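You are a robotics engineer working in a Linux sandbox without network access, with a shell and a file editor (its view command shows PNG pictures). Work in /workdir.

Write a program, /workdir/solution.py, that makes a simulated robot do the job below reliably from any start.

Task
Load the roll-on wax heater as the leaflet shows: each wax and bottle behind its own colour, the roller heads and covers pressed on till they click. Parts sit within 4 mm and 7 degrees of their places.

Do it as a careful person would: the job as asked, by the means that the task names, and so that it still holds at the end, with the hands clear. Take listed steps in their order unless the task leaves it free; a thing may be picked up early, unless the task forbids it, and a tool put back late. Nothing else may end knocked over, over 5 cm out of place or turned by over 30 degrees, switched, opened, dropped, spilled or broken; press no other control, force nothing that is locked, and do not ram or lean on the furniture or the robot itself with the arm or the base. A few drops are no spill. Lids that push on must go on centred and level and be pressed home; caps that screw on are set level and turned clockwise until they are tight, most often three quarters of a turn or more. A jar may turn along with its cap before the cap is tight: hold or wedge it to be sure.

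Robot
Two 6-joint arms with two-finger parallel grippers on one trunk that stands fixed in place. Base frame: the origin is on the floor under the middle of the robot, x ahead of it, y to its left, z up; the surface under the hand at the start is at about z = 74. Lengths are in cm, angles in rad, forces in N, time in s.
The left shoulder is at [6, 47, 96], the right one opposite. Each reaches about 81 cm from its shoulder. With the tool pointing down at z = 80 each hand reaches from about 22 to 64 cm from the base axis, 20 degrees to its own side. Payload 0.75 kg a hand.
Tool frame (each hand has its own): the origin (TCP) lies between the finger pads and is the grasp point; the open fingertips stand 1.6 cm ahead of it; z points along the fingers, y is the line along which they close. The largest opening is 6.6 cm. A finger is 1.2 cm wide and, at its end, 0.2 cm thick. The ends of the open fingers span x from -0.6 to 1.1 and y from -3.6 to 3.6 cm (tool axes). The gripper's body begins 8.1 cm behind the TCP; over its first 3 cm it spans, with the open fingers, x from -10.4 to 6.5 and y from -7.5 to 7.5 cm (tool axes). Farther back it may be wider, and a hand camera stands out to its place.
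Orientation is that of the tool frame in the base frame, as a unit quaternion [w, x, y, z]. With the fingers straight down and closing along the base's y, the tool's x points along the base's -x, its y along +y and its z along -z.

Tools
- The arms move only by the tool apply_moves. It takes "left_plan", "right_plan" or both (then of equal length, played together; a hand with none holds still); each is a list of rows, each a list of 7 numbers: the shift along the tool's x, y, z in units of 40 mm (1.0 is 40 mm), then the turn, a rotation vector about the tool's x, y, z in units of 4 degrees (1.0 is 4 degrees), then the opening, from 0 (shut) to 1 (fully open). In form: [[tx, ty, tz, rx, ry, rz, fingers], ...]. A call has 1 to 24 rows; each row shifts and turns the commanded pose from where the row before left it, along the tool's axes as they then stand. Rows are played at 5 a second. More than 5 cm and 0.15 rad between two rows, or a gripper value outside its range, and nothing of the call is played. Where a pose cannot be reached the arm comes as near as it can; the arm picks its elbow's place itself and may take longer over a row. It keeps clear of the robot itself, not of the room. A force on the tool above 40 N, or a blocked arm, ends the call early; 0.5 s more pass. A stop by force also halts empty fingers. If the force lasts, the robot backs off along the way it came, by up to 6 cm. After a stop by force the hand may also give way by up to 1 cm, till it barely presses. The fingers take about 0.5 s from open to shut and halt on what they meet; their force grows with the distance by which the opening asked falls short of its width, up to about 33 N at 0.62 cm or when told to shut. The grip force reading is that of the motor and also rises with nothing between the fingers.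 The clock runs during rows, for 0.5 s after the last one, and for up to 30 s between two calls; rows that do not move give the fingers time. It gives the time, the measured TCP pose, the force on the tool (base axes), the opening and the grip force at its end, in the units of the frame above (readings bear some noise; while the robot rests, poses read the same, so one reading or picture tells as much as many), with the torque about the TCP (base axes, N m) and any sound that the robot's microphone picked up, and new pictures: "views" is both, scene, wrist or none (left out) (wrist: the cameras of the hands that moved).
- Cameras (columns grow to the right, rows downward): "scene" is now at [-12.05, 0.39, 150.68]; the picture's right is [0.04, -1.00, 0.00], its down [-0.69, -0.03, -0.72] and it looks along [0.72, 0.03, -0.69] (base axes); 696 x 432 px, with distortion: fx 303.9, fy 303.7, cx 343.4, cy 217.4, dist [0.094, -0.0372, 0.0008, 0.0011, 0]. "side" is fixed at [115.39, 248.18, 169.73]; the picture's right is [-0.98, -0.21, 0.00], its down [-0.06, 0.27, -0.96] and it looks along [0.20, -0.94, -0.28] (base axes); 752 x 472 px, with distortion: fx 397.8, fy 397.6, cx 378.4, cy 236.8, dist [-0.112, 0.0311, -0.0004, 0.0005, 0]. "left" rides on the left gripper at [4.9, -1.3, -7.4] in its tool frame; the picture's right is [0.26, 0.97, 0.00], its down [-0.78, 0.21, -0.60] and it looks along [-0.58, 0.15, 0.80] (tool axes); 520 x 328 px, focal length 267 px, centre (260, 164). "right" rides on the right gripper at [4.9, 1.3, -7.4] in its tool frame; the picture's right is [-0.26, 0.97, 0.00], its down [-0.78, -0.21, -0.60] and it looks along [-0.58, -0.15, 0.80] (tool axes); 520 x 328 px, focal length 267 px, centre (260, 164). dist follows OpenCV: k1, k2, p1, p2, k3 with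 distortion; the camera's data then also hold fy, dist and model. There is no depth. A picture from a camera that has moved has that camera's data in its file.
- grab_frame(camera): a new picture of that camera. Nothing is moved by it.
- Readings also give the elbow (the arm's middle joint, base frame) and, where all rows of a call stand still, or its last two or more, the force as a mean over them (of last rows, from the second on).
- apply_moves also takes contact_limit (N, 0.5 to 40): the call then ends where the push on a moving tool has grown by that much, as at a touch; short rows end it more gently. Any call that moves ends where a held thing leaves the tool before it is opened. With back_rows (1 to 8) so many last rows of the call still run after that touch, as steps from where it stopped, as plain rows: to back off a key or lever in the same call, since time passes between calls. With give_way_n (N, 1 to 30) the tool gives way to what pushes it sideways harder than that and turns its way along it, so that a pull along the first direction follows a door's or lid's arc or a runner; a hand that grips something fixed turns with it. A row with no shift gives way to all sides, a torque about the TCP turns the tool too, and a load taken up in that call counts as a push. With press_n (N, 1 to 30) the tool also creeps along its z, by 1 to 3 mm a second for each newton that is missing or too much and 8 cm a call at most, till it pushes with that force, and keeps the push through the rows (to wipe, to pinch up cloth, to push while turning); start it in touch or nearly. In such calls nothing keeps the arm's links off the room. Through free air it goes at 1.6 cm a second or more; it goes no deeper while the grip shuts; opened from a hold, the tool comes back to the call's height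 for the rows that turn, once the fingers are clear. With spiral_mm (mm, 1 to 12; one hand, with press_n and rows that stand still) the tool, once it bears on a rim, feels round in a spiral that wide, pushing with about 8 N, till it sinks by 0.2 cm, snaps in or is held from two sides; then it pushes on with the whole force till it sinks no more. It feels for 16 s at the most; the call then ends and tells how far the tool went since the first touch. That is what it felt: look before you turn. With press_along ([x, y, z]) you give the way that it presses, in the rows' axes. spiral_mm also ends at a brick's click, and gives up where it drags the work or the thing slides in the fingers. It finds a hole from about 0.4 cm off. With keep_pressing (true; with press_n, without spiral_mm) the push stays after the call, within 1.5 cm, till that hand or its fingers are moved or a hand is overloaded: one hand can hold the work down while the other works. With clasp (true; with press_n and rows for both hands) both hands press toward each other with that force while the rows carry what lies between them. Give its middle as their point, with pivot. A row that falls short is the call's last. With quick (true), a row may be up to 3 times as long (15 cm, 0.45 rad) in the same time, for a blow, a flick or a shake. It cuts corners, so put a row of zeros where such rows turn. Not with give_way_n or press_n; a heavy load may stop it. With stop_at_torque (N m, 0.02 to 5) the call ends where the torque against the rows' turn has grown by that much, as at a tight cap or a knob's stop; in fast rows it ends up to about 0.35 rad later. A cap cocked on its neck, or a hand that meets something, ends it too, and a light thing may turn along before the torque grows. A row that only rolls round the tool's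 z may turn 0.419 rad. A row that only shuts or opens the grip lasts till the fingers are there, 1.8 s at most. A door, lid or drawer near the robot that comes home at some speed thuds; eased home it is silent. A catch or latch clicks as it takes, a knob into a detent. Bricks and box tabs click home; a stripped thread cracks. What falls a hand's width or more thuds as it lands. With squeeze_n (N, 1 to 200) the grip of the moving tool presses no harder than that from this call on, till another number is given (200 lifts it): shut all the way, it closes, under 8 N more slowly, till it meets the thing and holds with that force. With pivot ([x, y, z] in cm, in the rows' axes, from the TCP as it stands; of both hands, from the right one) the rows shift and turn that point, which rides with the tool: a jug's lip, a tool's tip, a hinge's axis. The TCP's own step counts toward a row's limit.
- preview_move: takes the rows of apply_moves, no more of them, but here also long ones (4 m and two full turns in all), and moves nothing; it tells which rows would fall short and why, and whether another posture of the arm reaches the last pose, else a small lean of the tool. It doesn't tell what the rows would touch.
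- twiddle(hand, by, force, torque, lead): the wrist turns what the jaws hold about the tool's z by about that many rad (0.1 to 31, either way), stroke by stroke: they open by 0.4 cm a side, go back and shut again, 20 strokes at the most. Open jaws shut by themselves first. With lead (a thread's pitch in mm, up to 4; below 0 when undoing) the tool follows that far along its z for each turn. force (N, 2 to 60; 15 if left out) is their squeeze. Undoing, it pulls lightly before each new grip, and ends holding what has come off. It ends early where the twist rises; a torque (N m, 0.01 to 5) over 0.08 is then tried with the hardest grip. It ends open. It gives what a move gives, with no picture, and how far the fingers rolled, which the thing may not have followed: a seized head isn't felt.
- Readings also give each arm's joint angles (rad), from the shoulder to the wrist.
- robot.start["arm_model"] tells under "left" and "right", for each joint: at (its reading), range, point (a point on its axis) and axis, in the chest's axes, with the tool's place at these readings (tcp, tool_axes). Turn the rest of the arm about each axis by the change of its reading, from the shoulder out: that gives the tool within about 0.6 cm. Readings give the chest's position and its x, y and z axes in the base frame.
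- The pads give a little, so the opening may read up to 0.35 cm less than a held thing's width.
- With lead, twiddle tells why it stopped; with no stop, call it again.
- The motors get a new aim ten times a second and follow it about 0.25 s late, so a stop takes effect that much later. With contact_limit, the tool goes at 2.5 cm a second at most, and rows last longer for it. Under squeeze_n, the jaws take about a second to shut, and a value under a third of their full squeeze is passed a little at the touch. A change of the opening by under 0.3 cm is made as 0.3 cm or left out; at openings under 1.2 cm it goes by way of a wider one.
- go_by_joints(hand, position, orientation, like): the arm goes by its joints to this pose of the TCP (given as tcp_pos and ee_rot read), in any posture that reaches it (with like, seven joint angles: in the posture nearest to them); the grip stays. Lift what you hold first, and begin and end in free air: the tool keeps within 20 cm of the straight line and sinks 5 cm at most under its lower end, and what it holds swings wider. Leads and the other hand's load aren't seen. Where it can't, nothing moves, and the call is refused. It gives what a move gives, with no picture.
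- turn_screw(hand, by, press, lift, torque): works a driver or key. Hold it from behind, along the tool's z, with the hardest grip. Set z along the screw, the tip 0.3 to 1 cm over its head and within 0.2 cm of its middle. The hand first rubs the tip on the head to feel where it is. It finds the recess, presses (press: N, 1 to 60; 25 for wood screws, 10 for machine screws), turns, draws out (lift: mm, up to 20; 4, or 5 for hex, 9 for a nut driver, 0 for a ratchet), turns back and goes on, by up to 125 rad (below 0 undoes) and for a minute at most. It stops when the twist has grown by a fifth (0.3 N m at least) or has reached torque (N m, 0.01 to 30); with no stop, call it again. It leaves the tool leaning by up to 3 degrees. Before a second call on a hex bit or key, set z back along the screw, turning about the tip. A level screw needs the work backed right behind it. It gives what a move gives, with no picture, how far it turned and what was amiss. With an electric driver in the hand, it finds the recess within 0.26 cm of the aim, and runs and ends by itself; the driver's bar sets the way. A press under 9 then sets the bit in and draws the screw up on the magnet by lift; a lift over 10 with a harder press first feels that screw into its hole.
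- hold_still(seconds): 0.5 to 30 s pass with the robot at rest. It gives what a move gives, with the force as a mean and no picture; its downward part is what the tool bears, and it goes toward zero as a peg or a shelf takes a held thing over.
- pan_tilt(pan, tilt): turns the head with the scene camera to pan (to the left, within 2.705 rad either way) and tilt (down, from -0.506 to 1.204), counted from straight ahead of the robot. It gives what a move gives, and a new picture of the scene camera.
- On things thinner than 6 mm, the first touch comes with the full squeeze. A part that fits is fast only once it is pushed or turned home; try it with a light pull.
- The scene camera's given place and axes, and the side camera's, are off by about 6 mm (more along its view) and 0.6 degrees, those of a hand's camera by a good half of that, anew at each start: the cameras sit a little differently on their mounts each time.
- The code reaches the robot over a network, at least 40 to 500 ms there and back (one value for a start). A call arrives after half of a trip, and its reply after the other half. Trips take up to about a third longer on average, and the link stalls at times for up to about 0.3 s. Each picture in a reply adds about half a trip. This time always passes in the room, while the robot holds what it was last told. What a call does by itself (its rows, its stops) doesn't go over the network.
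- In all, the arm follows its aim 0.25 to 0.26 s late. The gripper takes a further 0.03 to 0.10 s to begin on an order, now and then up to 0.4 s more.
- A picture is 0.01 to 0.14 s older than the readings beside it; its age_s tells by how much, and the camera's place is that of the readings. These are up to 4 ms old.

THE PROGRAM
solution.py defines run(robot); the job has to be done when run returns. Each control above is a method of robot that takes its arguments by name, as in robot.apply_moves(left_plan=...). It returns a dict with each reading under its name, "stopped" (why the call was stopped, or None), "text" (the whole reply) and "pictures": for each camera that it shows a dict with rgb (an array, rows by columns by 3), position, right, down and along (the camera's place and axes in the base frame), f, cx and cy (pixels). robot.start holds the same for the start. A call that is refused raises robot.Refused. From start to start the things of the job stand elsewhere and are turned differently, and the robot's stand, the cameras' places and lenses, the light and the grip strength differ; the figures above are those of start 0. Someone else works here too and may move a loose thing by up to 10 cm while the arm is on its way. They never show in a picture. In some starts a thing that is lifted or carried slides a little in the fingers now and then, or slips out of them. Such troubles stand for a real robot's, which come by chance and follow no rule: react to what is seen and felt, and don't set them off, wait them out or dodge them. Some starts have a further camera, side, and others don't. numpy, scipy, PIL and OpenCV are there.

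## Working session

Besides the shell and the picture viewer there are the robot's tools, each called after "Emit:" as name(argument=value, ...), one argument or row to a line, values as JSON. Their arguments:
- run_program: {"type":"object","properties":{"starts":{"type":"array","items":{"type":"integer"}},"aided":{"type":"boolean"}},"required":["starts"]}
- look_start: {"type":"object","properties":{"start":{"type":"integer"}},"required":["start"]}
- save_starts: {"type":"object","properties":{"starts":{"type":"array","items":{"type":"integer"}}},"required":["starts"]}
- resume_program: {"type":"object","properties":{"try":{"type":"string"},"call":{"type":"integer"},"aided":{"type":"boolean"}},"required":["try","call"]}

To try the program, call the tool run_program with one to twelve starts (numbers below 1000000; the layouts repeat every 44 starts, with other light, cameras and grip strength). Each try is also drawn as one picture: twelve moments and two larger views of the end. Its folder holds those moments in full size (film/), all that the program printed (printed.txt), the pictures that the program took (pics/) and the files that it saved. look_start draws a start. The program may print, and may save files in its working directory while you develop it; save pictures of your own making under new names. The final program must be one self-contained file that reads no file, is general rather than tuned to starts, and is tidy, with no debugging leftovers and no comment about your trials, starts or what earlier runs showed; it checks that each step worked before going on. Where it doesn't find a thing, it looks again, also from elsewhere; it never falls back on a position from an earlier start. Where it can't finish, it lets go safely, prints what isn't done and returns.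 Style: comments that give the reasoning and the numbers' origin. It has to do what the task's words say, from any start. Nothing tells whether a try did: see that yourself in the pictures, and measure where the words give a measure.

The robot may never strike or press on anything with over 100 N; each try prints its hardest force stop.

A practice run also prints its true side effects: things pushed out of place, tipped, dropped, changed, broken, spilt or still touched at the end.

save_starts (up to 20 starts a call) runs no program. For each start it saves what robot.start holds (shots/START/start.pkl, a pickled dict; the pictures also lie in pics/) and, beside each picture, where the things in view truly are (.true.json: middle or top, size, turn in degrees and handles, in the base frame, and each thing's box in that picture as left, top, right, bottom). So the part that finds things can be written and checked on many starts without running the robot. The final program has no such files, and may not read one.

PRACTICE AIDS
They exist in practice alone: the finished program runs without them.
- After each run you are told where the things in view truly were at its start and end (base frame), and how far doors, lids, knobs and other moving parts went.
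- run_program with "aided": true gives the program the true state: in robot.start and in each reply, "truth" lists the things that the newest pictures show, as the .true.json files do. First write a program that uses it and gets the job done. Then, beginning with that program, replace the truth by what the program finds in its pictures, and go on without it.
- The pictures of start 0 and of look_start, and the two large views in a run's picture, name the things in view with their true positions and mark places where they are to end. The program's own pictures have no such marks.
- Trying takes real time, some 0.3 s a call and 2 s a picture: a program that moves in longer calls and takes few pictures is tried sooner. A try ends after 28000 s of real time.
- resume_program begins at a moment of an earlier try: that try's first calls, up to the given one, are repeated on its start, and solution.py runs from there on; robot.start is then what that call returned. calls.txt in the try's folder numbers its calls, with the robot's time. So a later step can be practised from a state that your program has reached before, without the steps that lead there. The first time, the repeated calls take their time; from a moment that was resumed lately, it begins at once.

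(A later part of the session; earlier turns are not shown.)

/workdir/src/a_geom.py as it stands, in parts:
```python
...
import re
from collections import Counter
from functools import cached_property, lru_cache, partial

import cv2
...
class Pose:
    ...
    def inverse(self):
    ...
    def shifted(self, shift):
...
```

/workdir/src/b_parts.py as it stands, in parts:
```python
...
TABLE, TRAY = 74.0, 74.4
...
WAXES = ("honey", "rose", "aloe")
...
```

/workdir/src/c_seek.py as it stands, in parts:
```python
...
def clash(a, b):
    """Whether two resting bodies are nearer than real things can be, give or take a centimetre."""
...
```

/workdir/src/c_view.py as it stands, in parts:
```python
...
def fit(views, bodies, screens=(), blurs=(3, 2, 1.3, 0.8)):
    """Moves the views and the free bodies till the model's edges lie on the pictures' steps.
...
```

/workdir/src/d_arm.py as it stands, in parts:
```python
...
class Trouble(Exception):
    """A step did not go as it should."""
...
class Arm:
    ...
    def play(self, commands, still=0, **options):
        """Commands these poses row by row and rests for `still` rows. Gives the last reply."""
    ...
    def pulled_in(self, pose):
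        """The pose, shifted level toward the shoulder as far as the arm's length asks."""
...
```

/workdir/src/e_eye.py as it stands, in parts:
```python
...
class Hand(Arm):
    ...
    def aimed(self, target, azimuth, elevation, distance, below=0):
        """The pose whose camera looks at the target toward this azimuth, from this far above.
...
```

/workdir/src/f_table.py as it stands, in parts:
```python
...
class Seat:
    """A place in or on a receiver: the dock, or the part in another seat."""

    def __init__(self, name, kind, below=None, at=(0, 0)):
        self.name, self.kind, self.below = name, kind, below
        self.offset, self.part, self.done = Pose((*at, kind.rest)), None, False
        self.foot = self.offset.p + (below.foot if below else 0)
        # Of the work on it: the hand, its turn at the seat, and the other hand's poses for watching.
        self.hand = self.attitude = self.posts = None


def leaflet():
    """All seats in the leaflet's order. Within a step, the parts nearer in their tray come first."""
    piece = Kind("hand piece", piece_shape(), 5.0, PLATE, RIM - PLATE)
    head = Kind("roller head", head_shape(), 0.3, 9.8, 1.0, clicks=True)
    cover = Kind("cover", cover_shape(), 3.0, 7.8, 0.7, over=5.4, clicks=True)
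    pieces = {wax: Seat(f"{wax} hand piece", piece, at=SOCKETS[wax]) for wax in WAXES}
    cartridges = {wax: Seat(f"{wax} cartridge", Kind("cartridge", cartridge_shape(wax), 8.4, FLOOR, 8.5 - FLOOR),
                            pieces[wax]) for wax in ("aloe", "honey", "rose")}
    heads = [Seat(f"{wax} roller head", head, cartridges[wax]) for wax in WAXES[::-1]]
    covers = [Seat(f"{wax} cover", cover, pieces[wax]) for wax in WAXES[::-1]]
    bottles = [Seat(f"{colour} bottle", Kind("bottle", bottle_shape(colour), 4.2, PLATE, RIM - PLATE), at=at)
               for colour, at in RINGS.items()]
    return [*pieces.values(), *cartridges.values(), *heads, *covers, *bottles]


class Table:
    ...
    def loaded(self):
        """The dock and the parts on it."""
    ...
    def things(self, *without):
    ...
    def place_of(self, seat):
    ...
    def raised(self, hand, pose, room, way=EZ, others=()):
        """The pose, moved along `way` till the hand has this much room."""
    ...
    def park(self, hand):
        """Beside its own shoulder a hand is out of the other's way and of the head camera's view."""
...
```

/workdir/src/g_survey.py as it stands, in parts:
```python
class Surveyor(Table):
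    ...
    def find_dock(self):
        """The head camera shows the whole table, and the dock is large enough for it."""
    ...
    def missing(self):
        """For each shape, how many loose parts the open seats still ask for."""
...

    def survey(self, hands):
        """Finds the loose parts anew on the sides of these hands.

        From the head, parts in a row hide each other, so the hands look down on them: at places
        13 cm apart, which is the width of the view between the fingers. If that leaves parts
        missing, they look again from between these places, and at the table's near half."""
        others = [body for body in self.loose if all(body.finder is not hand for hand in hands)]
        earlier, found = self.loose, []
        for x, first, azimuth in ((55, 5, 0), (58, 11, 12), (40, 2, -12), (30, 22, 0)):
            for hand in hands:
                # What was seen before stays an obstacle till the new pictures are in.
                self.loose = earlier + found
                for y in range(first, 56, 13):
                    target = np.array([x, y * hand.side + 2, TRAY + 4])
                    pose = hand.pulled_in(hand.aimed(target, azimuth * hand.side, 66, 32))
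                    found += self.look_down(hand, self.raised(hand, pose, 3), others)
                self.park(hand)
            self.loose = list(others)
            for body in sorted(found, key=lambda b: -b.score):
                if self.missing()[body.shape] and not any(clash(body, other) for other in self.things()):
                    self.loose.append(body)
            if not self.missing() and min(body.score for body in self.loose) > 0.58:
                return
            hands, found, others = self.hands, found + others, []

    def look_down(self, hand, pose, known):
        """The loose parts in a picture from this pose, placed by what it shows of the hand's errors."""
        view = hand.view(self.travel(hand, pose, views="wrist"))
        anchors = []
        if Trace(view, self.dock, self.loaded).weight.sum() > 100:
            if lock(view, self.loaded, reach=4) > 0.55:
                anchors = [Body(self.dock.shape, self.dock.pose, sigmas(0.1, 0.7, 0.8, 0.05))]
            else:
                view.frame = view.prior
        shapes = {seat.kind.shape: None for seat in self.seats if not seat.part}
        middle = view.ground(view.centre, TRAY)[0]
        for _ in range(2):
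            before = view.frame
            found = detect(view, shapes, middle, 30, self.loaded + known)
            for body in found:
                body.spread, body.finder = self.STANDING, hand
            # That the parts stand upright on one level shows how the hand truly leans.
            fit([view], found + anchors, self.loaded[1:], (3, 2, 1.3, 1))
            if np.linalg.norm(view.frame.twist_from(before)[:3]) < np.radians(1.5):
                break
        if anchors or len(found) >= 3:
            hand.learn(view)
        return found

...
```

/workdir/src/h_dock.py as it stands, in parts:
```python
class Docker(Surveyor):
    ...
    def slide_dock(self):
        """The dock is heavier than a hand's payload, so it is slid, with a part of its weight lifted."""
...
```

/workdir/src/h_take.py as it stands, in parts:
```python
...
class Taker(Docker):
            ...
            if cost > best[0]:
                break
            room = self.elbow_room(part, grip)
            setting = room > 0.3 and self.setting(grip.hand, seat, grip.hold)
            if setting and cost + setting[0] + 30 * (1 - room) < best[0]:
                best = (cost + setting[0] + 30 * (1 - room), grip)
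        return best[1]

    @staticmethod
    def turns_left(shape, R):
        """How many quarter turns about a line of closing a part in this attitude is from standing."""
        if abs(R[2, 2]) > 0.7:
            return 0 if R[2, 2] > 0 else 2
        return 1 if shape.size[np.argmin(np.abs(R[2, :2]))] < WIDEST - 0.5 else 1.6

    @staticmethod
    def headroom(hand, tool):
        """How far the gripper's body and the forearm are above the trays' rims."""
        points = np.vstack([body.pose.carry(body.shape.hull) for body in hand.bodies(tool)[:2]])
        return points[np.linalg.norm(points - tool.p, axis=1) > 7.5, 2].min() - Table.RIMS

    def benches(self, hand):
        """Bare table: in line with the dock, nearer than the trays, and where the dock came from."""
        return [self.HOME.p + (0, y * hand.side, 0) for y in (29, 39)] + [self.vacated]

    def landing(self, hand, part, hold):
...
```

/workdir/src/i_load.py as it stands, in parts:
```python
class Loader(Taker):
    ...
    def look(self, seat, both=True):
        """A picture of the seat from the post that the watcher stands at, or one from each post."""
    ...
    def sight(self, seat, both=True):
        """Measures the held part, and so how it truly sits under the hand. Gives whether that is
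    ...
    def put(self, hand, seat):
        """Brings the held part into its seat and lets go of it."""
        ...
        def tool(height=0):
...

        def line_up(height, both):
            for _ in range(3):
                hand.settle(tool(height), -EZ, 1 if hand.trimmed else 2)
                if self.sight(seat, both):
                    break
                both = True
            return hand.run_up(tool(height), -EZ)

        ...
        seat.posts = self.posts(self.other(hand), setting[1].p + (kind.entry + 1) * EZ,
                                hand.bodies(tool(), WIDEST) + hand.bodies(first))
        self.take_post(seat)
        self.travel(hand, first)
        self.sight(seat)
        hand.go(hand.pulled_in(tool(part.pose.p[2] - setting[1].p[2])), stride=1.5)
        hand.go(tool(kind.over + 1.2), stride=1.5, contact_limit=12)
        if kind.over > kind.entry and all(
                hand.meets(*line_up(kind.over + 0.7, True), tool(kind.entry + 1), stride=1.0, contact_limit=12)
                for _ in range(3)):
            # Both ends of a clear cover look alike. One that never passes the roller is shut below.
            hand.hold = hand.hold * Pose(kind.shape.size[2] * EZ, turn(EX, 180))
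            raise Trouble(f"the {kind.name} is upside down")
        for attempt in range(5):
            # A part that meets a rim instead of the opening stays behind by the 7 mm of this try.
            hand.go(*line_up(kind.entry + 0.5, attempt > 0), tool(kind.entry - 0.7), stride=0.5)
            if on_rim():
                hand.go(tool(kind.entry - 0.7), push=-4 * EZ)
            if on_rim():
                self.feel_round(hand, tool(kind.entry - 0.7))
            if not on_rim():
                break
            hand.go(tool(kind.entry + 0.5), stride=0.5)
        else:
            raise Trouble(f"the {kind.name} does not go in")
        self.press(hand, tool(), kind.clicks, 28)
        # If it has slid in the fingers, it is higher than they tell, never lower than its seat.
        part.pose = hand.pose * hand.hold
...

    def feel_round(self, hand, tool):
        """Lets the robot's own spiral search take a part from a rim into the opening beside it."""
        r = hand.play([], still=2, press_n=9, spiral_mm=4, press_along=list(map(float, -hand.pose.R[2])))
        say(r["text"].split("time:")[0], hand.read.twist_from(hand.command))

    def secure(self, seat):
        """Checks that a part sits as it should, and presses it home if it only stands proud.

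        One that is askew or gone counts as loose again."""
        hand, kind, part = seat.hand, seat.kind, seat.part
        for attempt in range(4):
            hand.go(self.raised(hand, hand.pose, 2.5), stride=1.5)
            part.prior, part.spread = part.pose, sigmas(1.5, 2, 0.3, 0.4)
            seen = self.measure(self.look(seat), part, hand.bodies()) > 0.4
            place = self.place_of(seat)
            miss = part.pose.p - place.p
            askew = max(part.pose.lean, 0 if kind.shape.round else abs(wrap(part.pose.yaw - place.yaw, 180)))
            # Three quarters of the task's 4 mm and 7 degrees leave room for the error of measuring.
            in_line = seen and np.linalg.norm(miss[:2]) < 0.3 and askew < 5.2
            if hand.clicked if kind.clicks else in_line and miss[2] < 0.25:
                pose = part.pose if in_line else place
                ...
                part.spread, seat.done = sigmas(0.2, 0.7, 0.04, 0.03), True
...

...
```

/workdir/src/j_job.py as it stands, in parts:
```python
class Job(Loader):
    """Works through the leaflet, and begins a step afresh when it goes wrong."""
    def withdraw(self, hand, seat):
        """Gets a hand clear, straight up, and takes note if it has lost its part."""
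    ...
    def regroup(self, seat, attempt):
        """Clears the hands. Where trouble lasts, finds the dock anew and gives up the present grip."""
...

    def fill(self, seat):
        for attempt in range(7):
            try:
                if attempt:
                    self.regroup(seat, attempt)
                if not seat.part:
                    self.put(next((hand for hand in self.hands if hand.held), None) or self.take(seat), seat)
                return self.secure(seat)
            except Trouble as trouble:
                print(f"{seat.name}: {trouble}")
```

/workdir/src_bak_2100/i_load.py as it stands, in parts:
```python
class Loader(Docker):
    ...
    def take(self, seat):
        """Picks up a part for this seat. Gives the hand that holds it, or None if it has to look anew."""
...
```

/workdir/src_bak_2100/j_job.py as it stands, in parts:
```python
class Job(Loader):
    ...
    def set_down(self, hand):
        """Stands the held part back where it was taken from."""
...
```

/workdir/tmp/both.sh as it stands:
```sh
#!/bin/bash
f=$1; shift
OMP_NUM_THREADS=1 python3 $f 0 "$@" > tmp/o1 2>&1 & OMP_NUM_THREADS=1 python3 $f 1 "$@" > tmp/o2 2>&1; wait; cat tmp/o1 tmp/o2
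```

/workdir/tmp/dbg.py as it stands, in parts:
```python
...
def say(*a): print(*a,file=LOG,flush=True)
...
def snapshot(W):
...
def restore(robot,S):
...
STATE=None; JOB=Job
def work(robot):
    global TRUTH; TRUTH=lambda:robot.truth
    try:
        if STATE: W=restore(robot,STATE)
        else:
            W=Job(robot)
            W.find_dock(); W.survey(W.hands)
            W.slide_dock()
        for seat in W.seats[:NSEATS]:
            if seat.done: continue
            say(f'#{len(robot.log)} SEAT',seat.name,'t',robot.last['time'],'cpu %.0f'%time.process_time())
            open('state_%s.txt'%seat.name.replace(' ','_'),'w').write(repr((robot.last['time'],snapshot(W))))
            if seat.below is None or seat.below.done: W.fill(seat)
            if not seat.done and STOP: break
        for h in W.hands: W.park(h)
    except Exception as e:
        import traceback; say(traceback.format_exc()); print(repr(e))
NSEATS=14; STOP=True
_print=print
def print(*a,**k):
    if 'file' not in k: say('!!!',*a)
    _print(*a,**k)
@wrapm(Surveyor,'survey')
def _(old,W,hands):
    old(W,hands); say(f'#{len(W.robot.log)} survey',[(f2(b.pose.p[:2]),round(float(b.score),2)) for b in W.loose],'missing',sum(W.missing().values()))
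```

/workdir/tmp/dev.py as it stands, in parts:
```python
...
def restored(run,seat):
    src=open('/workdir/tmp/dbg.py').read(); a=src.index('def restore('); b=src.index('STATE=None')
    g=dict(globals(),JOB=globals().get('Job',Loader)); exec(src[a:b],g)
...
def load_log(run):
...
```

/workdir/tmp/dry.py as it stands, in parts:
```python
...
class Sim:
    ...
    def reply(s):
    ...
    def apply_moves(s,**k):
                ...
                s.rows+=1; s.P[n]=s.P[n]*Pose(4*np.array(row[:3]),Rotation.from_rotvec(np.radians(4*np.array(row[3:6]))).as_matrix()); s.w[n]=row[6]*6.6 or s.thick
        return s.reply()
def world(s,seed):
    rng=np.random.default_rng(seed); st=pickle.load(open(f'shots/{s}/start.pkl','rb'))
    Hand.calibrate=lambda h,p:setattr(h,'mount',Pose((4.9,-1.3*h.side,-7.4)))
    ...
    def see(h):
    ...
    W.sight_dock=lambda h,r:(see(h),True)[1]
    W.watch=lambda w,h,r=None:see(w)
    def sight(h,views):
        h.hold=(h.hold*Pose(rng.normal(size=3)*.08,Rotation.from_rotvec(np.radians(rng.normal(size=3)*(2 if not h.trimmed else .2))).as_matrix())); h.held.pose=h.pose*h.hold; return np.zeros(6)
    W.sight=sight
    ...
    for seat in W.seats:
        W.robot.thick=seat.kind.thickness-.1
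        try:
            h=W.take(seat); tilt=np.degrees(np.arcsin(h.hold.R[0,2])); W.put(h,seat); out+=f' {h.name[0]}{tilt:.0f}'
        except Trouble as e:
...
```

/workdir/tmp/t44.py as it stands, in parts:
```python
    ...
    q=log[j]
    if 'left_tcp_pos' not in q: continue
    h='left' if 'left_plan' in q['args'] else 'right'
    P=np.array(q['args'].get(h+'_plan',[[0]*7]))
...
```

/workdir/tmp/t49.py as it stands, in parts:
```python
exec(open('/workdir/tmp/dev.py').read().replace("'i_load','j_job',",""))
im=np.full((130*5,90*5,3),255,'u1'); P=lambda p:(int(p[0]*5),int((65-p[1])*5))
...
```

```bash
cd /workdir; grep -c inspect runs/020_start5/debug.txt; grep "SEAT" runs/020_start5/debug.txt; grep -v "confirm True" runs/020_start5/debug.txt | awk '/SEAT aloe cover/,0' | sed 's/| chg.*//' | cut -c1-160 | grep -v "TROUBLE" | awk '/BIAS/{p=14} p>0{p--; print; next} !/ miss /' | head -120; cat > tmp/t50.py <<'EOF'
exec(open('/workdir/tmp/dev.py').read())
L=load_log(sys.argv[1])
for i,r in enumerate(L):
    if 'spiral_mm' in r['args']: print(i+1,r['stopped'],'|',r['text'].split('\nleft_tcp')[0][-330:].replace('\n',' / '),'dt',r['time']-L[i-1]['time'], np.array(r['left_tcp_pos'])-L[i-1]['left_tcp_pos'],r['left_force'])
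EOF
python3 tmp/t50.py 020_start5
```

```text
3
#0 SEAT rose cartridge t 1461.8 cpu 1
#381 SEAT rose roller head t 2753.4 cpu 257
#381 SEAT aloe cover t 2753.4 cpu 257
#418 SEAT rose cover t 2846.3 cpu 274
#572 SEAT honey cover t 3310.6 cpu 373
#381 SEAT aloe cover t 2753.4 cpu 257
  #381 seize plan left [48.77 26.65 77.32] lean 0 tool tilt 22 w 3.8/5.6 true [48.4, 26.3, 77.4] tilt 0 yaw -85.0
   #394 v3 mid [7.33 1.00 19.30] foot [7.22 0.80 16.39] yaw -1.2 lean 4.5 sup 0.71/133 true mid [7.40 1.10 19.30] yaw -1 tilt 5 
   #402 v3 mid [7.62 0.80 18.35] foot [7.54 0.82 15.42] yaw 0.2 lean 1.5 sup 0.71/130 true mid [7.80 0.90 18.20] yaw 1 tilt 2 
   #408 v3 mid [7.84 0.89 13.11] foot [7.80 0.92 10.18] yaw -0.1 lean 1.0 sup 0.72/138 true mid [7.90 1.00 13.10] yaw 1 tilt 1 
BIAS
      #409 l miss r[-0.03 -0.21 -0.08] p[0.22 0.18 0.14] F [1.30 -2.10 2.00] w 3.72 
      #410 l miss r[-0.12 -0.10 0.07] p[0.23 0.18 -0.07] F [0.50 -0.90 10.30] w 3.72 
      #411 l miss r[-0.13 -0.27 0.01] p[0.23 0.19 -0.08] F [0.80 -0.60 14.50] w 3.72 
      #412 l miss r[-0.11 -0.31 -0.23] p[0.25 0.21 -0.19] F [2.10 -5.20 21.60] w 3.68 {'heard': 'snap'}
      #413 l miss r[-0.11 -0.15 -0.25] p[0.26 0.18 0.01] F [-1.10 3.40 4.40] w 3.68 
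      #414 l miss r[-0.19 -0.07 -0.27] p[0.25 0.17 0.01] F [0.40 0.50 -0.10] w 5.6 
   #418 v2 mid [7.94 0.64 12.06] foot [7.89 0.72 9.14] yaw 0.5 lean 1.9 sup 0.70/118 true mid [7.90 0.80 12.20] yaw 1 tilt 0 
#418 SEAT rose cover t 2846.3 cpu 274
  #418 seize plan left [55.22 26.53 77.23] lean 0 tool tilt 0 w 3.8/5.6 true [55.3, 26.3, 77.4] tilt 0 yaw -90.0
      #424 l miss r[0.57 1.05 -0.18] p[-0.13 0.12 -0.69] F [0.70 -0.80 -2.40] w 3.68 
      #426 l miss r[0.01 0.09 -0.34] p[0.57 0.71 0.31] F [1.20 -2.20 1.70] w 3.68 
   #430 v3 mid [-0.38 1.44 20.00] foot [-0.47 1.37 17.08] yaw 0.3 lean 2.1 sup 0.69/143 true mid [-0.40 1.50 20.00] yaw 1 tilt 2 
      #431 l miss r[1.34 0.84 -0.12] p[0.62 0.71 -0.88] F [3.40 -6.70 0.60] w 3.68 
   #438 v3 mid [-0.32 0.94 17.88] foot [-0.38 0.90 14.95] yaw 0.5 lean 1.4 sup 0.70/139 true mid [-0.30 1.00 17.90] yaw 1 tilt 1 
   #444 v3 mid [-0.30 1.13 13.39] foot [-0.34 1.05 10.47] yaw -0.1 lean 1.7 sup 0.67/165 true mid [-0.30 1.00 13.40] yaw 1 tilt 1 
BIAS
      #445 l miss r[-0.26 -0.17 -0.12] p[-0.01 -0.03 0.49] F [0.90 0.40 14.50] w 3.68 
      #446 l miss r[-0.18 -0.25 -0.12] p[-0.02 -0.04 0.48] F [0.80 -1.00 16.00] w 3.68 
!!! rose cover: the left arm: stopped in row 2 (left hand): it sank and bears again, or is held from two sides
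      #448 l miss r[-0.40 -0.25 -0.32] p[-0.52 -0.74 -0.21] F [0.80 -1.70 -2.80] w 3.68 
      #449 l miss r[-0.57 0.24 0.33] p[-0.15 0.02 -0.02] F [0.80 -0.10 0.40] w 3.68 
      #450 l miss r[-0.73 0.06 -0.04] p[-0.00 -0.13 -0.04] F [0.50 -1.10 1.80] w 3.68 
      #452 l miss r[0.17 0.19 0.01] p[-0.07 0.09 0.00] F [1.80 0.30 -1.30] w 6.6 
  #453 set down [28.00 29.00 76.92] lean 0
  #455-457 inspect [28.21 28.65 77.03] lean 0 sc 0.70 -> [28.47 28.77 76.72] lean 1 sup 0.73 true [27.9, 28.3, 76.9] tilt 0 yaw -29.0
  #457 seize plan left [28.47 28.77 76.72] lean 1 tool tilt 1 w 3.8/5.6 true [27.9, 28.3, 76.9] tilt 0 yaw -29.0
      #462 l miss r[-0.00 0.00 -0.11] p[0.10 -0.05 0.09] F [-0.10 -0.20 -3.40] w 3.68 
      #464 l miss r[-0.66 -0.72 0.14] p[0.08 -0.00 0.36] F [1.30 -0.80 1.30] w 3.68 
   #468 v3 mid [-0.32 1.05 19.70] foot [-0.23 0.94 16.78] yaw 0.5 lean 2.8 sup 0.63/175 true mid [-0.20 0.90 19.70] yaw 1 tilt 1 
   #476 v3 mid [0.27 0.15 18.36] foot [0.32 0.24 15.44] yaw 0.1 lean 2.1 sup 0.69/172 true mid [0.20 0.40 18.30] yaw 1 tilt 2 
   #481 v3 mid [-0.30 1.53 18.14] foot [-0.38 1.47 15.21] yaw -1.8 lean 2.1 sup 0.62/162 true mid [-0.20 1.30 18.20] yaw 0 tilt 1 
   #486 v3 mid [0.07 0.54 18.28] foot [0.07 0.63 15.36] yaw 1.4 lean 1.8 sup 0.71/142 true mid [0.10 0.60 18.30] yaw 2 tilt 1 
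   #492 v3 mid [-0.01 0.93 13.07] foot [-0.08 0.93 10.15] yaw 0.6 lean 1.2 sup 0.70/139 true mid [0.00 1.00 13.20] yaw 1 tilt 1 
!!! rose cover: the left arm: stopped in row 2 (left hand): it sank and bears again, or is held from two sides
#499 dock [28.45 -1.30 74.00] -90.2 [([28.0, -0.2, 75.7], -90.0)]
   #506 v3 mid [-0.09 0.68 19.83] foot [-0.08 0.71 16.91] yaw -0.5 lean 0.5 sup 0.75/153 true mid [0.00 0.80 19.90] yaw 0 tilt 1 
   #514 v3 mid [0.09 0.97 18.31] foot [0.10 0.98 15.38] yaw -0.1 lean 0.2 sup 0.71/140 true mid [0.10 1.10 18.30] yaw 0 tilt 1 
   #520 v3 mid [-0.17 0.94 13.40] foot [-0.16 0.93 10.47] yaw 0.0 lean 0.4 sup 0.69/138 true mid [-0.10 1.00 13.50] yaw 0 tilt 1 
!!! rose cover: the left arm: stopped in row 2 (left hand): it sank and bears again, or is held from two sides
#527 dock [28.45 -1.30 74.00] -90.2 [([28.0, -0.2, 75.7], -90.0)]
  #533 set down [28.00 29.00 76.92] lean 0
  #535-537 inspect [27.98 28.98 77.04] lean 0 sc 0.71 -> [28.28 28.98 76.65] lean 1 sup 0.72 true [27.7, 28.5, 76.9] tilt 0 yaw -30.0
  #537 seize plan left [28.28 28.98 76.65] lean 1 tool tilt 1 w 3.8/5.6 true [27.7, 28.5, 76.9] tilt 0 yaw -30.0
   #548 v3 mid [-0.24 1.34 20.88] foot [-0.12 1.37 17.96] yaw 0.3 lean 2.3 sup 0.63/146 true mid [-0.20 1.40 20.90] yaw 1 tilt 1 
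   #556 v3 mid [-0.07 0.80 18.16] foot [-0.08 0.80 15.24] yaw 0.1 lean 0.3 sup 0.68/137 true mid [-0.10 0.90 18.20] yaw 0 tilt 1 
   #562 v3 mid [-0.01 0.84 13.30] foot [0.01 0.85 10.37] yaw -0.3 lean 0.5 sup 0.66/137 true mid [0.00 0.90 13.40] yaw 0 tilt 0 
   #572 v2 mid [-0.03 0.72 12.11] foot [-0.07 0.80 9.18] yaw 0.4 lean 1.7 sup 0.69/119 true mid [0.00 0.80 12.20] yaw 1 tilt 0 
#572 SEAT honey cover t 3310.6 cpu 373
  #572 seize plan left [62.07 26.69 77.01] lean 1 tool tilt 7 w 3.8/5.6 true [62.2, 26.4, 77.4] tilt 0 yaw -95.0
   #585 v3 mid [-7.90 0.93 19.70] foot [-7.98 0.67 16.79] yaw 1.0 lean 5.3 sup 0.67/156 true mid [-8.10 1.00 19.80] yaw 1 tilt 8 
   #593 v3 mid [-8.24 0.85 18.13] foot [-8.24 0.80 15.21] yaw -0.0 lean 1.1 sup 0.67/143 true mid [-8.30 0.90 18.10] yaw 0 tilt 2 
   #599 v3 mid [-8.12 0.78 13.27] foot [-8.12 0.74 10.34] yaw 0.4 lean 0.9 sup 0.62/151 true mid [-8.10 0.80 13.30] yaw -1 tilt 1 
BIAS
      #600 l miss r[-0.17 -0.14 -0.57] p[-0.07 -0.19 0.44] F [-1.10 1.40 13.90] w 3.76 
      #601 l miss r[-0.41 -0.22 -0.66] p[-0.08 -0.20 0.44] F [-2.70 2.90 17.20] w 3.76 
!!! honey cover: the left arm: stopped in row 2 (left hand): it sank and bears again, or is held from two sides
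      #603 l miss r[0.81 0.34 -0.04] p[-0.14 0.04 -0.30] F [0.90 -0.40 -1.90] w 3.72 
      #604 l miss r[-0.97 0.23 0.60] p[-0.02 -0.15 0.16] F [-0.10 -0.40 1.40] w 3.72 
      #605 l miss r[-0.47 0.34 0.50] p[-0.05 -0.05 0.10] F [0.80 -0.40 2.00] w 3.72 
      #607 l miss r[0.00 0.00 0.00] p[0.00 0.00 0.00] F [-0.50 -0.50 0.10] w 6.6 
  #608 set down [28.00 29.00 76.92] lean 0
  #611-613 inspect [27.86 29.28 77.05] lean 0 sc 0.70 -> [28.27 29.29 76.64] lean 1 sup 0.72 true [27.7, 28.9, 76.9] tilt 0 yaw -31.0
  #613 seize plan left [28.27 29.29 76.64] lean 1 tool tilt 1 w 3.8/5.6 true [27.7, 28.9, 76.9] tilt 0 yaw -31.0
      #618 l miss r[-0.08 0.14 0.00] p[-0.05 -0.20 0.02] F [0.40 0.40 -3.50] w 3.68 
      #620 l miss r[-1.09 0.02 0.19] p[0.36 0.23 0.23] F [0.90 -0.10 1.70] w 3.68 
   #624 v3 mid [-8.76 1.43 19.81] foot [-8.80 1.47 16.89] yaw -0.3 lean 1.2 sup 0.64/132 true mid [-8.60 1.30 19.80] yaw -1 tilt 2 
   #632 v3 mid [-7.87 0.65 18.41] foot [-7.90 0.75 15.49] yaw -2.0 lean 2.1 sup 0.68/138 true mid [-7.90 0.70 18.40] yaw -2 tilt 2 
   #637 v3 mid [-8.12 0.99 18.12] foot [-8.14 1.04 15.20] yaw -1.2 lean 1.1 sup 0.66/135 true mid [-8.20 1.00 18.20] yaw -1 tilt 1 
   #643 v3 mid [-8.01 0.92 13.46] foot [-7.95 0.87 10.54] yaw -2.8 lean 1.5 sup 0.57/155 true mid [-8.10 0.80 13.50] yaw 0 tilt 1 
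   #654 v2 mid [-7.97 0.67 12.10] foot [-7.98 0.71 9.18] yaw -0.3 lean 0.8 sup 0.64/126 true mid [-8.00 0.70 12.20] yaw 1 tilt 0 
447 stopped in row 2 (left hand): it sank and bears again, or is held from two sides; the commanded pose is now the measured one | time: 2928.5 dt 6.699999999999818 [-0.02  0.3  -0.53] [-0.2, 2.2, 2.7]
495 stopped in row 2 (left hand): it sank and bears again, or is held from two sides; the commanded pose is now the measured one | time: 3067.1 dt 7.0 [-0.18  0.32 -0.56] [-1.6, 2.0, 1.8]
523 stopped in row 2 (left hand): it sank and bears again, or is held from two sides; the commanded pose is now the measured one | time: 3161.9 dt 7.200000000000273 [-0.25  0.26 -0.55] [-1.8, 3.6, 0.7]
602 stopped in row 2 (left hand): it sank and bears again, or is held from two sides; the commanded pose is now the measured one | time: 3400.7 dt 16.0 [-0.54  0.07 -0.63] [0.2, -0.1, 5.0]
```

```bash
cd /workdir && awk '/#468 v3/,/#493/' runs/020_start5/debug.txt | cut -c1-190;  awk '/#624 v3/,/#644/' runs/020_start5/debug.txt | cut -c1-190
```

```text
   #468 v3 mid [-0.32 1.05 19.70] foot [-0.23 0.94 16.78] yaw 0.5 lean 2.8 sup 0.63/175 true mid [-0.20 0.90 19.70] yaw 1 tilt 1 | chg r[-1.16 3.03 -0.30] p[0.11 0.21 -0.07]
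      #469 l miss r[-0.60 -0.41 -0.11] p[-0.13 -0.06 0.30] F [-2.30 6.00 -1.80] w 3.68 
      #470 l miss r[-0.43 -0.41 -0.11] p[-0.06 -0.13 0.36] F [0.30 -0.40 1.60] w 3.68 
      #471 l miss r[-0.35 -0.66 -0.11] p[-0.02 -0.07 0.35] F [0.70 -0.60 1.60] w 3.68 
      #472 l miss r[-0.35 0.16 -0.42] p[-0.18 -0.04 0.05] F [-0.40 -1.00 1.00] w 3.68 
   #476 v3 mid [0.27 0.15 18.36] foot [0.32 0.24 15.44] yaw 0.1 lean 2.1 sup 0.69/172 true mid [0.20 0.40 18.30] yaw 1 tilt 2 | chg r[-3.75 -1.19 0.83] p[-0.30 -0.19 0.12]
      #477 l miss r[-0.01 -0.12 -0.08] p[0.26 0.10 -0.01] F [-1.20 0.40 0.80] w 3.68 
   #481 v3 mid [-0.30 1.53 18.14] foot [-0.38 1.47 15.21] yaw -1.8 lean 2.1 sup 0.62/162 true mid [-0.20 1.30 18.20] yaw 0 tilt 1 | chg r[-3.54 -1.73 -2.23] p[0.32 0.06 0.11]
      #482 l miss r[0.17 -0.17 0.39] p[0.15 0.09 -0.02] F [0.60 0.40 1.30] w 3.68 
   #486 v3 mid [0.07 0.54 18.28] foot [0.07 0.63 15.36] yaw 1.4 lean 1.8 sup 0.71/142 true mid [0.10 0.60 18.30] yaw 2 tilt 1 | chg r[-1.27 -1.37 0.67] p[-0.13 0.06 -0.02]
      #487 l miss r[0.08 -0.15 0.21] p[0.07 -0.04 0.02] F [0.50 -1.00 1.10] w 3.68 
      #488 l miss r[-0.16 -0.06 -0.03] p[0.08 -0.04 -0.14] F [-0.10 0.40 0.10] w 3.68 
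   #492 v3 mid [-0.01 0.93 13.07] foot [-0.08 0.93 10.15] yaw 0.6 lean 1.2 sup 0.70/139 true mid [0.00 1.00 13.20] yaw 1 tilt 1 | chg r[1.42 -0.12 0.76] p[0.00 0.06 -0.04]
      #493 l miss r[-0.06 -0.12 -0.12] p[0.21 -0.01 0.47] F [1.00 -0.40 13.60] w 3.68 
   #624 v3 mid [-8.76 1.43 19.81] foot [-8.80 1.47 16.89] yaw -0.3 lean 1.2 sup 0.64/132 true mid [-8.60 1.30 19.80] yaw -1 tilt 2 | chg r[1.04 0.97 1.11] p[0.07 0.35 0.16]
      #625 l miss r[-0.95 0.21 0.34] p[0.37 0.14 0.20] F [-2.40 3.80 -1.30] w 3.68 
      #626 l miss r[-0.78 0.37 0.34] p[0.29 0.18 0.16] F [0.20 -0.60 0.60] w 3.68 
      #627 l miss r[-0.86 0.29 0.34] p[0.35 0.04 0.21] F [0.50 1.10 2.40] w 3.68 
      #628 l miss r[-0.06 -0.21 0.17] p[0.06 0.10 0.08] F [0.80 0.60 0.80] w 3.68 
   #632 v3 mid [-7.87 0.65 18.41] foot [-7.90 0.75 15.49] yaw -2.0 lean 2.1 sup 0.68/138 true mid [-7.90 0.70 18.40] yaw -2 tilt 2 | chg r[1.25 0.17 -1.23] p[-0.08 0.11 0.23]
      #633 l miss r[-0.07 -0.08 -0.23] p[0.14 0.05 -0.07] F [0.20 0.30 0.50] w 3.68 
   #637 v3 mid [-8.12 0.99 18.12] foot [-8.14 1.04 15.20] yaw -1.2 lean 1.1 sup 0.66/135 true mid [-8.20 1.00 18.20] yaw -1 tilt 1 | chg r[0.59 -1.01 -1.14] p[0.06 0.02 0.05]
      #638 l miss r[0.15 0.22 0.14] p[0.14 -0.06 0.04] F [1.50 -0.70 1.80] w 3.68 
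      #639 l miss r[-0.01 0.06 0.31] p[0.15 -0.06 0.08] F [1.20 -0.10 1.70] w 3.68 
   #643 v3 mid [-8.01 0.92 13.46] foot [-7.95 0.87 10.54] yaw -2.8 lean 1.5 sup 0.57/155 true mid [-8.10 0.80 13.50] yaw 0 tilt 1 | chg r[-0.77 1.15 -2.81] p[0.06 -0.09 0.13]
      #644 l miss r[0.01 -0.03 -0.34] p[-0.09 -0.03 0.03] F [1.00 0.10 1.70] w 3.68 
```

```bash
cd /workdir && python3 - <<'EOF'
def sub(f,a,b,n=1):
    s=open(f'src/{f}.py').read(); assert s.count(a)>=1,(f,a); open(f'src/{f}.py','w').write(s.replace(a,b) if n==0 else s.replace(a,b,n))
s=open('src/i_load.py').read()
a=s.index('    def feel_round('); b=s.index('    def secure(')
s=s[:a]+'''    @staticmethod
    def feel_round(hand, place):
        """Lets the robot's spiral search take a part from the rim into the opening at `place`."""
        # The search always ends as a stop; how far the part sank is judged afterwards.
        with suppress(Trouble):
            hand.play([], still=2, press_n=9, spiral_mm=4, press_along=list(map(float, -hand.pose.R[2])))
        part = hand.pose * hand.hold
        hand.hold = hand.pose.inverse() * part.shifted((place.p - part.p) * (1, 1, 0))

'''+s[b:]
open('src/i_load.py','w').write(s)
sub('i_load','self.feel_round(hand, tool(kind.entry - 0.7))','self.feel_round(hand, self.place_of(seat))')
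sub('i_load','''        def line_up(height, both):
            for _ in range(3):
''','''        def line_up(height, both, rounds=3):
            for _ in range(rounds):
''')
sub('i_load','line_up(kind.over + 0.7, True), tool(kind.entry + 1), stride=1.0, contact_limit=12)\n                for _ in range(3)):',
 'line_up(kind.over + 0.7, True, rounds), tool(kind.entry + 1), stride=1.0, contact_limit=12)\n                for rounds in (1, 2, 3)):')
sub('a_geom','from collections import Counter\n','from collections import Counter\nfrom contextlib import suppress\n')
sub('f_table','''    """A place in or on a receiver: the dock, or the part in another seat."""

    def __init__(self, name, kind, below=None, at=(0, 0)):
        self.name, self.kind, self.below = name, kind, below
''','''    """A place in or on a receiver: the dock, or the part in the seat `below`.

    It is filled only once that seat is, and the one that it shuts in (`after`)."""

    def __init__(self, name, kind, below=None, at=(0, 0), after=None):
        self.name, self.kind, self.below, self.after = name, kind, below, after or below
''')
sub('f_table','''    heads = [Seat(f"{wax} roller head", head, cartridges[wax]) for wax in WAXES[::-1]]
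    covers = [Seat(f"{wax} cover", cover, pieces[wax]) for wax in WAXES[::-1]]
''','''    heads = {wax: Seat(f"{wax} roller head", head, cartridges[wax]) for wax in WAXES[::-1]}
    covers = [Seat(f"{wax} cover", cover, pieces[wax], after=heads[wax]) for wax in WAXES[::-1]]
''')
sub('f_table','*cartridges.values(), *heads, *covers','*cartridges.values(), *heads.values(), *covers')
s=open('src/j_job.py').read()
s=s[:s.index('    def fill(')]+'''    def fill(self, seat):
        """Gets a seat filled in seven tries at the most, and leaves both hands empty."""
        for attempt in range(7):
            with self.reported(seat.name):
                if attempt:
                    self.regroup(seat, attempt)
                if not seat.part:
                    self.put(next((hand for hand in self.hands if hand.held), None) or self.take(seat), seat)
                return self.secure(seat)
        self.let_go(seat)

    def let_go(self, seat=None):
        for hand in self.hands:
            with self.reported(f"letting go with the {hand.name} hand"):
                self.withdraw(hand, seat)
                if hand.held:
                    self.set_down(hand)

    def prepare(self):
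        """Finds everything, and brings the dock within reach. Gives whether that worked."""
        for _ in range(3):
            with self.reported("dock"):
                self.let_go()
                self.find_dock()
                if not self.loose:
                    self.survey()
                self.slide_dock()
                return True
        return False

    @contextmanager
    def reported(self, step):
        """Ends a step that goes wrong, and says why."""
        try:
            yield
        except (Trouble, self.robot.Refused) as trouble:
            print(f"{step}: {trouble}")


def run(robot):
    job = Job(robot)
    if job.prepare():
        for seat in job.seats:
            if seat.after is None or seat.after.done:
                job.fill(seat)
    job.let_go()
    for hand in job.hands:
        with job.reported(f"clearing the {hand.name} hand"):
            job.park(hand)
    left = [seat.name for seat in job.seats if not seat.done]
    print("Not done: " + ", ".join(left) + "." if left else "The wax heater is loaded.")
'''
open('src/j_job.py','w').write(s)
sub('a_geom','from contextlib import suppress','from contextlib import contextmanager, suppress')
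s=open('src/g_survey.py').read()
a=s.index('    def survey('); b=s.index('    def look_down(')
s=s[:a]+'''    def survey(self):
        """Finds the loose parts.

        From the head, parts in a row hide each other, so the hands look down on them: at places
        13 cm apart, which is the width of the view between the fingers. If that leaves parts
        missing or faint, they look again from between these places, and at the table's near half."""
        found = []
        for x, first, azimuth in ((55, 5, 0), (58, 11, 12), (40, 2, -12), (30, 22, 0)):
            for hand in self.hands:
                for y in range(first, 56, 13):
                    target = np.array([x, y * hand.side + 2, TRAY + 4])
                    pose = hand.pulled_in(hand.aimed(target, azimuth * hand.side, 66, 32))
                    found += self.look_down(hand, self.raised(hand, pose, 3))
                self.park(hand)
            self.loose = []
            for body in sorted(found, key=lambda b: -b.score):
                if self.missing()[body.shape] and not any(clash(body, other) for other in self.things()):
                    self.loose.append(body)
            if not self.missing() and min(body.score for body in self.loose) > 0.58:
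                return

'''+s[b:]
s=s.replace("def look_down(self, hand, pose, known):","def look_down(self, hand, pose):").replace("self.loaded + known)","self.loaded)").replace("body.spread, body.finder = self.STANDING, hand","body.spread = self.STANDING").replace("fit([view], found + anchors, self.loaded[1:], (3, 2, 1.3, 1))","fit([view], found + anchors, blurs=(3, 2, 1.3, 1))")
open('src/g_survey.py','w').write(s)
s=open('tmp/dbg.py').read()
a=s.index("def work(robot):"); b=s.index("NSEATS=14; STOP=True")
s=s[:a]+'''def work(robot):
    global TRUTH; TRUTH=lambda:robot.truth
    try:
        if STATE: W=restore(robot,STATE)
        else:
            W=Job(robot)
            if not W.prepare(): return
        PRE(W)
        for seat in W.seats[FIRST:NSEATS]:
            if seat.done: continue
            say(f'#{len(robot.log)} SEAT',seat.name,'t',robot.last['time'],'cpu %.0f'%time.process_time())
            open('state_%s.txt'%seat.name.replace(' ','_'),'w').write(repr((robot.last['time'],snapshot(W))))
            if seat.after is None or seat.after.done: W.fill(seat)
            if not seat.done and STOP: break
        W.let_go()
        for h in W.hands: W.park(h)
        _print('not done:',[x.name for x in W.seats[FIRST:NSEATS] if not x.done])
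    except Exception as e:
        import traceback; say(traceback.format_exc()); print(repr(e))
FIRST=0; PRE=lambda W:None
'''+s[b:]
s=s.replace("def _(old,W,hands):\n    old(W,hands); say","def _(old,W):\n    old(W); say")
open('tmp/dbg.py','w').write(s)
s=open('tmp/dry.py').read()
s=s.replace("    def sight(h,views):\n","    def sight(seat,both=True):\n        h=seat.hand; W.look(seat,both)\n").replace("h.held.pose=h.pose*h.hold; return np.zeros(6)","h.held.pose=h.pose*h.hold; return True").replace("W.watch=lambda w,h,r=None:see(w)","W.watch=lambda w,r=None:see(w); W.search=lambda s:None; W.vacated=W.dock.pose.p")
s=s.replace("W.put(h,seat); out+=","W.put(h,seat); W.secure(seat); out+=").replace("        return s.reply()\ndef world","        return s.reply()\n    Refused=KeyError\ndef world")
s=s.replace("W.robot.thick=seat.kind.thickness-.1\n        try:","W.robot.thick=seat.kind.thickness-.1; W.set_down=lambda h:(_ for _ in ()).throw(Trouble('needs move'))\n        try:")
open('tmp/dry.py','w').write(s)
EOF
grep -n "def seat_of" tmp/*.py | head -2; tmp/both.sh tmp/dry.py 40 2>&1 | cut -c1-260
```

```text
tmp/rp.py:22:def seat_of(W,name): return [x for x in W.seats if x.name==name.replace('_',' ')][0]
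Still running in the background as job /tmp/bash_jobs.1000/3ee2f5102895 (pid 30911).
```

```bash
cat /tmp/bash_jobs.1000/3ee2f5102895/stdout | cut -c1-220
```

```text
tmp/rp.py:22:def seat_of(W,name): return [x for x in W.seats if x.name==name.replace('_',' ')][0]
0 n14 l0 l0 l-18 r0 r18 r0 r0 r0 r10 l-25 l0 l0 l-10 r10 | calls 337 rows 2759 39s
2 n14 l0 l0 l-10 r0 r25 r0 r0 r0 r-18 l-18 l0 l0 l-10 r10 | calls 360 rows 2986 44s
4 n14 l0 l0 l-10 r0 r18 r0 r0 r0 r-18 l-18 l0 l0 l-10 r10 | calls 353 rows 2879 44s
6 n14 l0 l0 l-10 r0 r-18 r0 r0 r0 r-10 l-18 l0 l0 l-10 r10 | calls 341 rows 2853 43s
8 n14 l0 l0 l-10 r0 r18 r0 r0 r0 [honey roller head: a pose is beyond the right arm's reach @['put', 'go']] l-18 l0 l0 l-10 r10 | calls 340 rows 2751 39s
10 n14 l0 l0 l10 r0 r25 r0 r0 r0 r-18 l18 l0 l0 l10 r-10 | calls 358 rows 2936 43s
12 n14 l0 l0 l-10 r0 r-18 r0 r0 r0 r-10 l-18 l0 l0 l10 r10 | calls 345 rows 2845 43s
14 n14 l0 l0 l-10 r0 r-18 r0 r0 r0 r-10 l-10 l0 l0 l10 r10 | calls 339 rows 2761 39s
16 n14 l0 l0 l-10 r0 r25 r0 r0 r0 r18 l-18 l0 l0 l10 r10 | calls 339 rows 2822 42s
18 n14 l0 l0 l10 r0 r-18 r0 r0 r0 r-10 l18 l0 l0 l10 r-10 | calls 354 rows 2931 44s
20 n14 l0 l0 l-10 r0 r-18 r0 r0 r0 r-18 l-10 l0 l0 l10 r-10 | calls 333 rows 2722 36s
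22 n14 l0 l0 l-18 r0 r-25 r0 r0 r0 r-18 l10 l0 l0 l-10 r-10 | calls 349 rows 2887 33s
24 n14 l0 l0 l-10 r0 r-18 r0 r0 r0 r18 l-10 l0 l0 l10 r-10 | calls 341 rows 2813 33s
26 n14 l0 l0 l-18 r0 r-25 r0 r0 r0 r18 l-25 l0 l0 l-10 r10 | calls 340 rows 2770 33s
28 n14 l0 l0 l-10 r0 r25 r0 r0 r0 r-10 l-18 l0 l0 l10 r10 | calls 350 rows 2878 35s
30 n14 l0 l0 l-10 r0 r-18 r0 r0 r0 r-18 l-18 l0 l0 l10 r10 | calls 351 rows 2939 35s
32 n14 l0 l0 l10 r0 r-18 r0 r0 r0 r-18 l18 l0 l0 l10 r10 | calls 345 rows 2846 31s
34 n14 l0 l0 l-18 r0 r18 r0 r0 r0 r10 l-18 l0 l0 l-10 r10 | calls 345 rows 2854 28s
36 n14 l0 l0 l-18 r0 r18 r0 r0 r0 r-10 l18 l0 l0 l10 r-10 | calls 364 rows 2960 30s
38 n14 l0 l0 l-10 r0 r-25 r0 r0 r0 r-10 l-18 l0 l0 l-10 r10 | calls 351 rows 2851 30s
1 n14 l0 l0 l-10 r0 r-18 r0 r0 r0 r-10 l-18 l0 l0 l10 r-10 | calls 342 rows 2779 39s
3 n14 l0 l0 l10 r0 r18 r0 r0 r0 r18 l-18 l0 l0 l10 r-10 | calls 350 rows 2925 46s
5 n14 l0 l0 l-10 r0 r18 r0 r0 r0 r-18 l-18 l0 l0 l-10 r10 | calls 353 rows 2875 41s
7 n14 l0 l0 l-10 r0 r18 r0 r0 r0 r-18 l-18 l0 l0 l-10 r10 | calls 341 rows 2747 43s
9 n14 l0 l0 l18 r0 r-18 r0 r0 r0 r-10 l-18 l0 l0 l10 r10 | calls 341 rows 2831 41s
11 n14 l0 l0 l-18 r0 r25 r0 r0 r0 r-18 l-18 l0 l0 l10 r10 | calls 351 rows 2969 46s
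13 n14 l0 l0 l-18 r0 r18 r0 r0 r0 r-18 l18 l0 l0 l-10 r10 | calls 354 rows 2848 43s
15 n14 l0 l0 l10 r0 r25 r0 r0 r0 r-18 l-25 l0 l0 l-10 r10 | calls 353 rows 2945 48s
17 n14 l0 l0 l-10 r0 r-25 r0 r0 r0 r25 l-18 l0 l0 l10 r-10 | calls 356 rows 2941 42s
19 n14 l0 l0 l-18 r0 r18 r0 r0 r0 r10 l-25 l0 l0 l-10 r-10 | calls 337 rows 2785 44s
21 n14 l0 l0 l-10 r0 r18 r0 r0 r0 r10 l-18 l0 l0 l10 r10 | calls 353 rows 2920 36s
23 n14 l0 l0 l-10 r0 r-10 r0 r0 r0 r-10 l-18 l0 l0 l-10 r10 | calls 337 rows 2751 32s
25 n14 l0 l0 l18 r0 r25 r0 r0 r0 r-18 l-18 l0 l0 l10 r-10 | calls 357 rows 3010 38s
27 n14 l0 l0 l-10 r0 r18 r0 r0 r0 r-18 l-10 l0 l0 l10 r-10 | calls 348 rows 2863 34s
29 n14 l0 l0 l18 r0 r-18 r0 r0 r0 r-18 l-18 l0 l0 l-10 r10 | calls 355 rows 2960 34s
31 n14 l0 l0 l10 r0 r-18 r0 r0 r0 r-10 l18 l0 l0 l10 r-10 | calls 360 rows 2992 34s
33 n14 l0 l0 l-18 r0 r-18 r0 r0 r0 r-10 l-18 l0 l0 l-10 r10 | calls 357 rows 2970 32s
35 n14 l0 l0 l18 r0 r18 r0 r0 r0 r10 l-18 l0 l0 l10 r-10 | calls 356 rows 2926 31s
37 n14 l0 l0 l10 r0 r18 r0 r0 r0 r10 l-18 l0 l0 l10 r-10 | calls 347 rows 2831 29s
39 n14 l0 l0 l18 r0 r18 r0 r0 r0 r-25 l-18 l0 l0 l10 r10 | calls 353 rows 2875 30s
```

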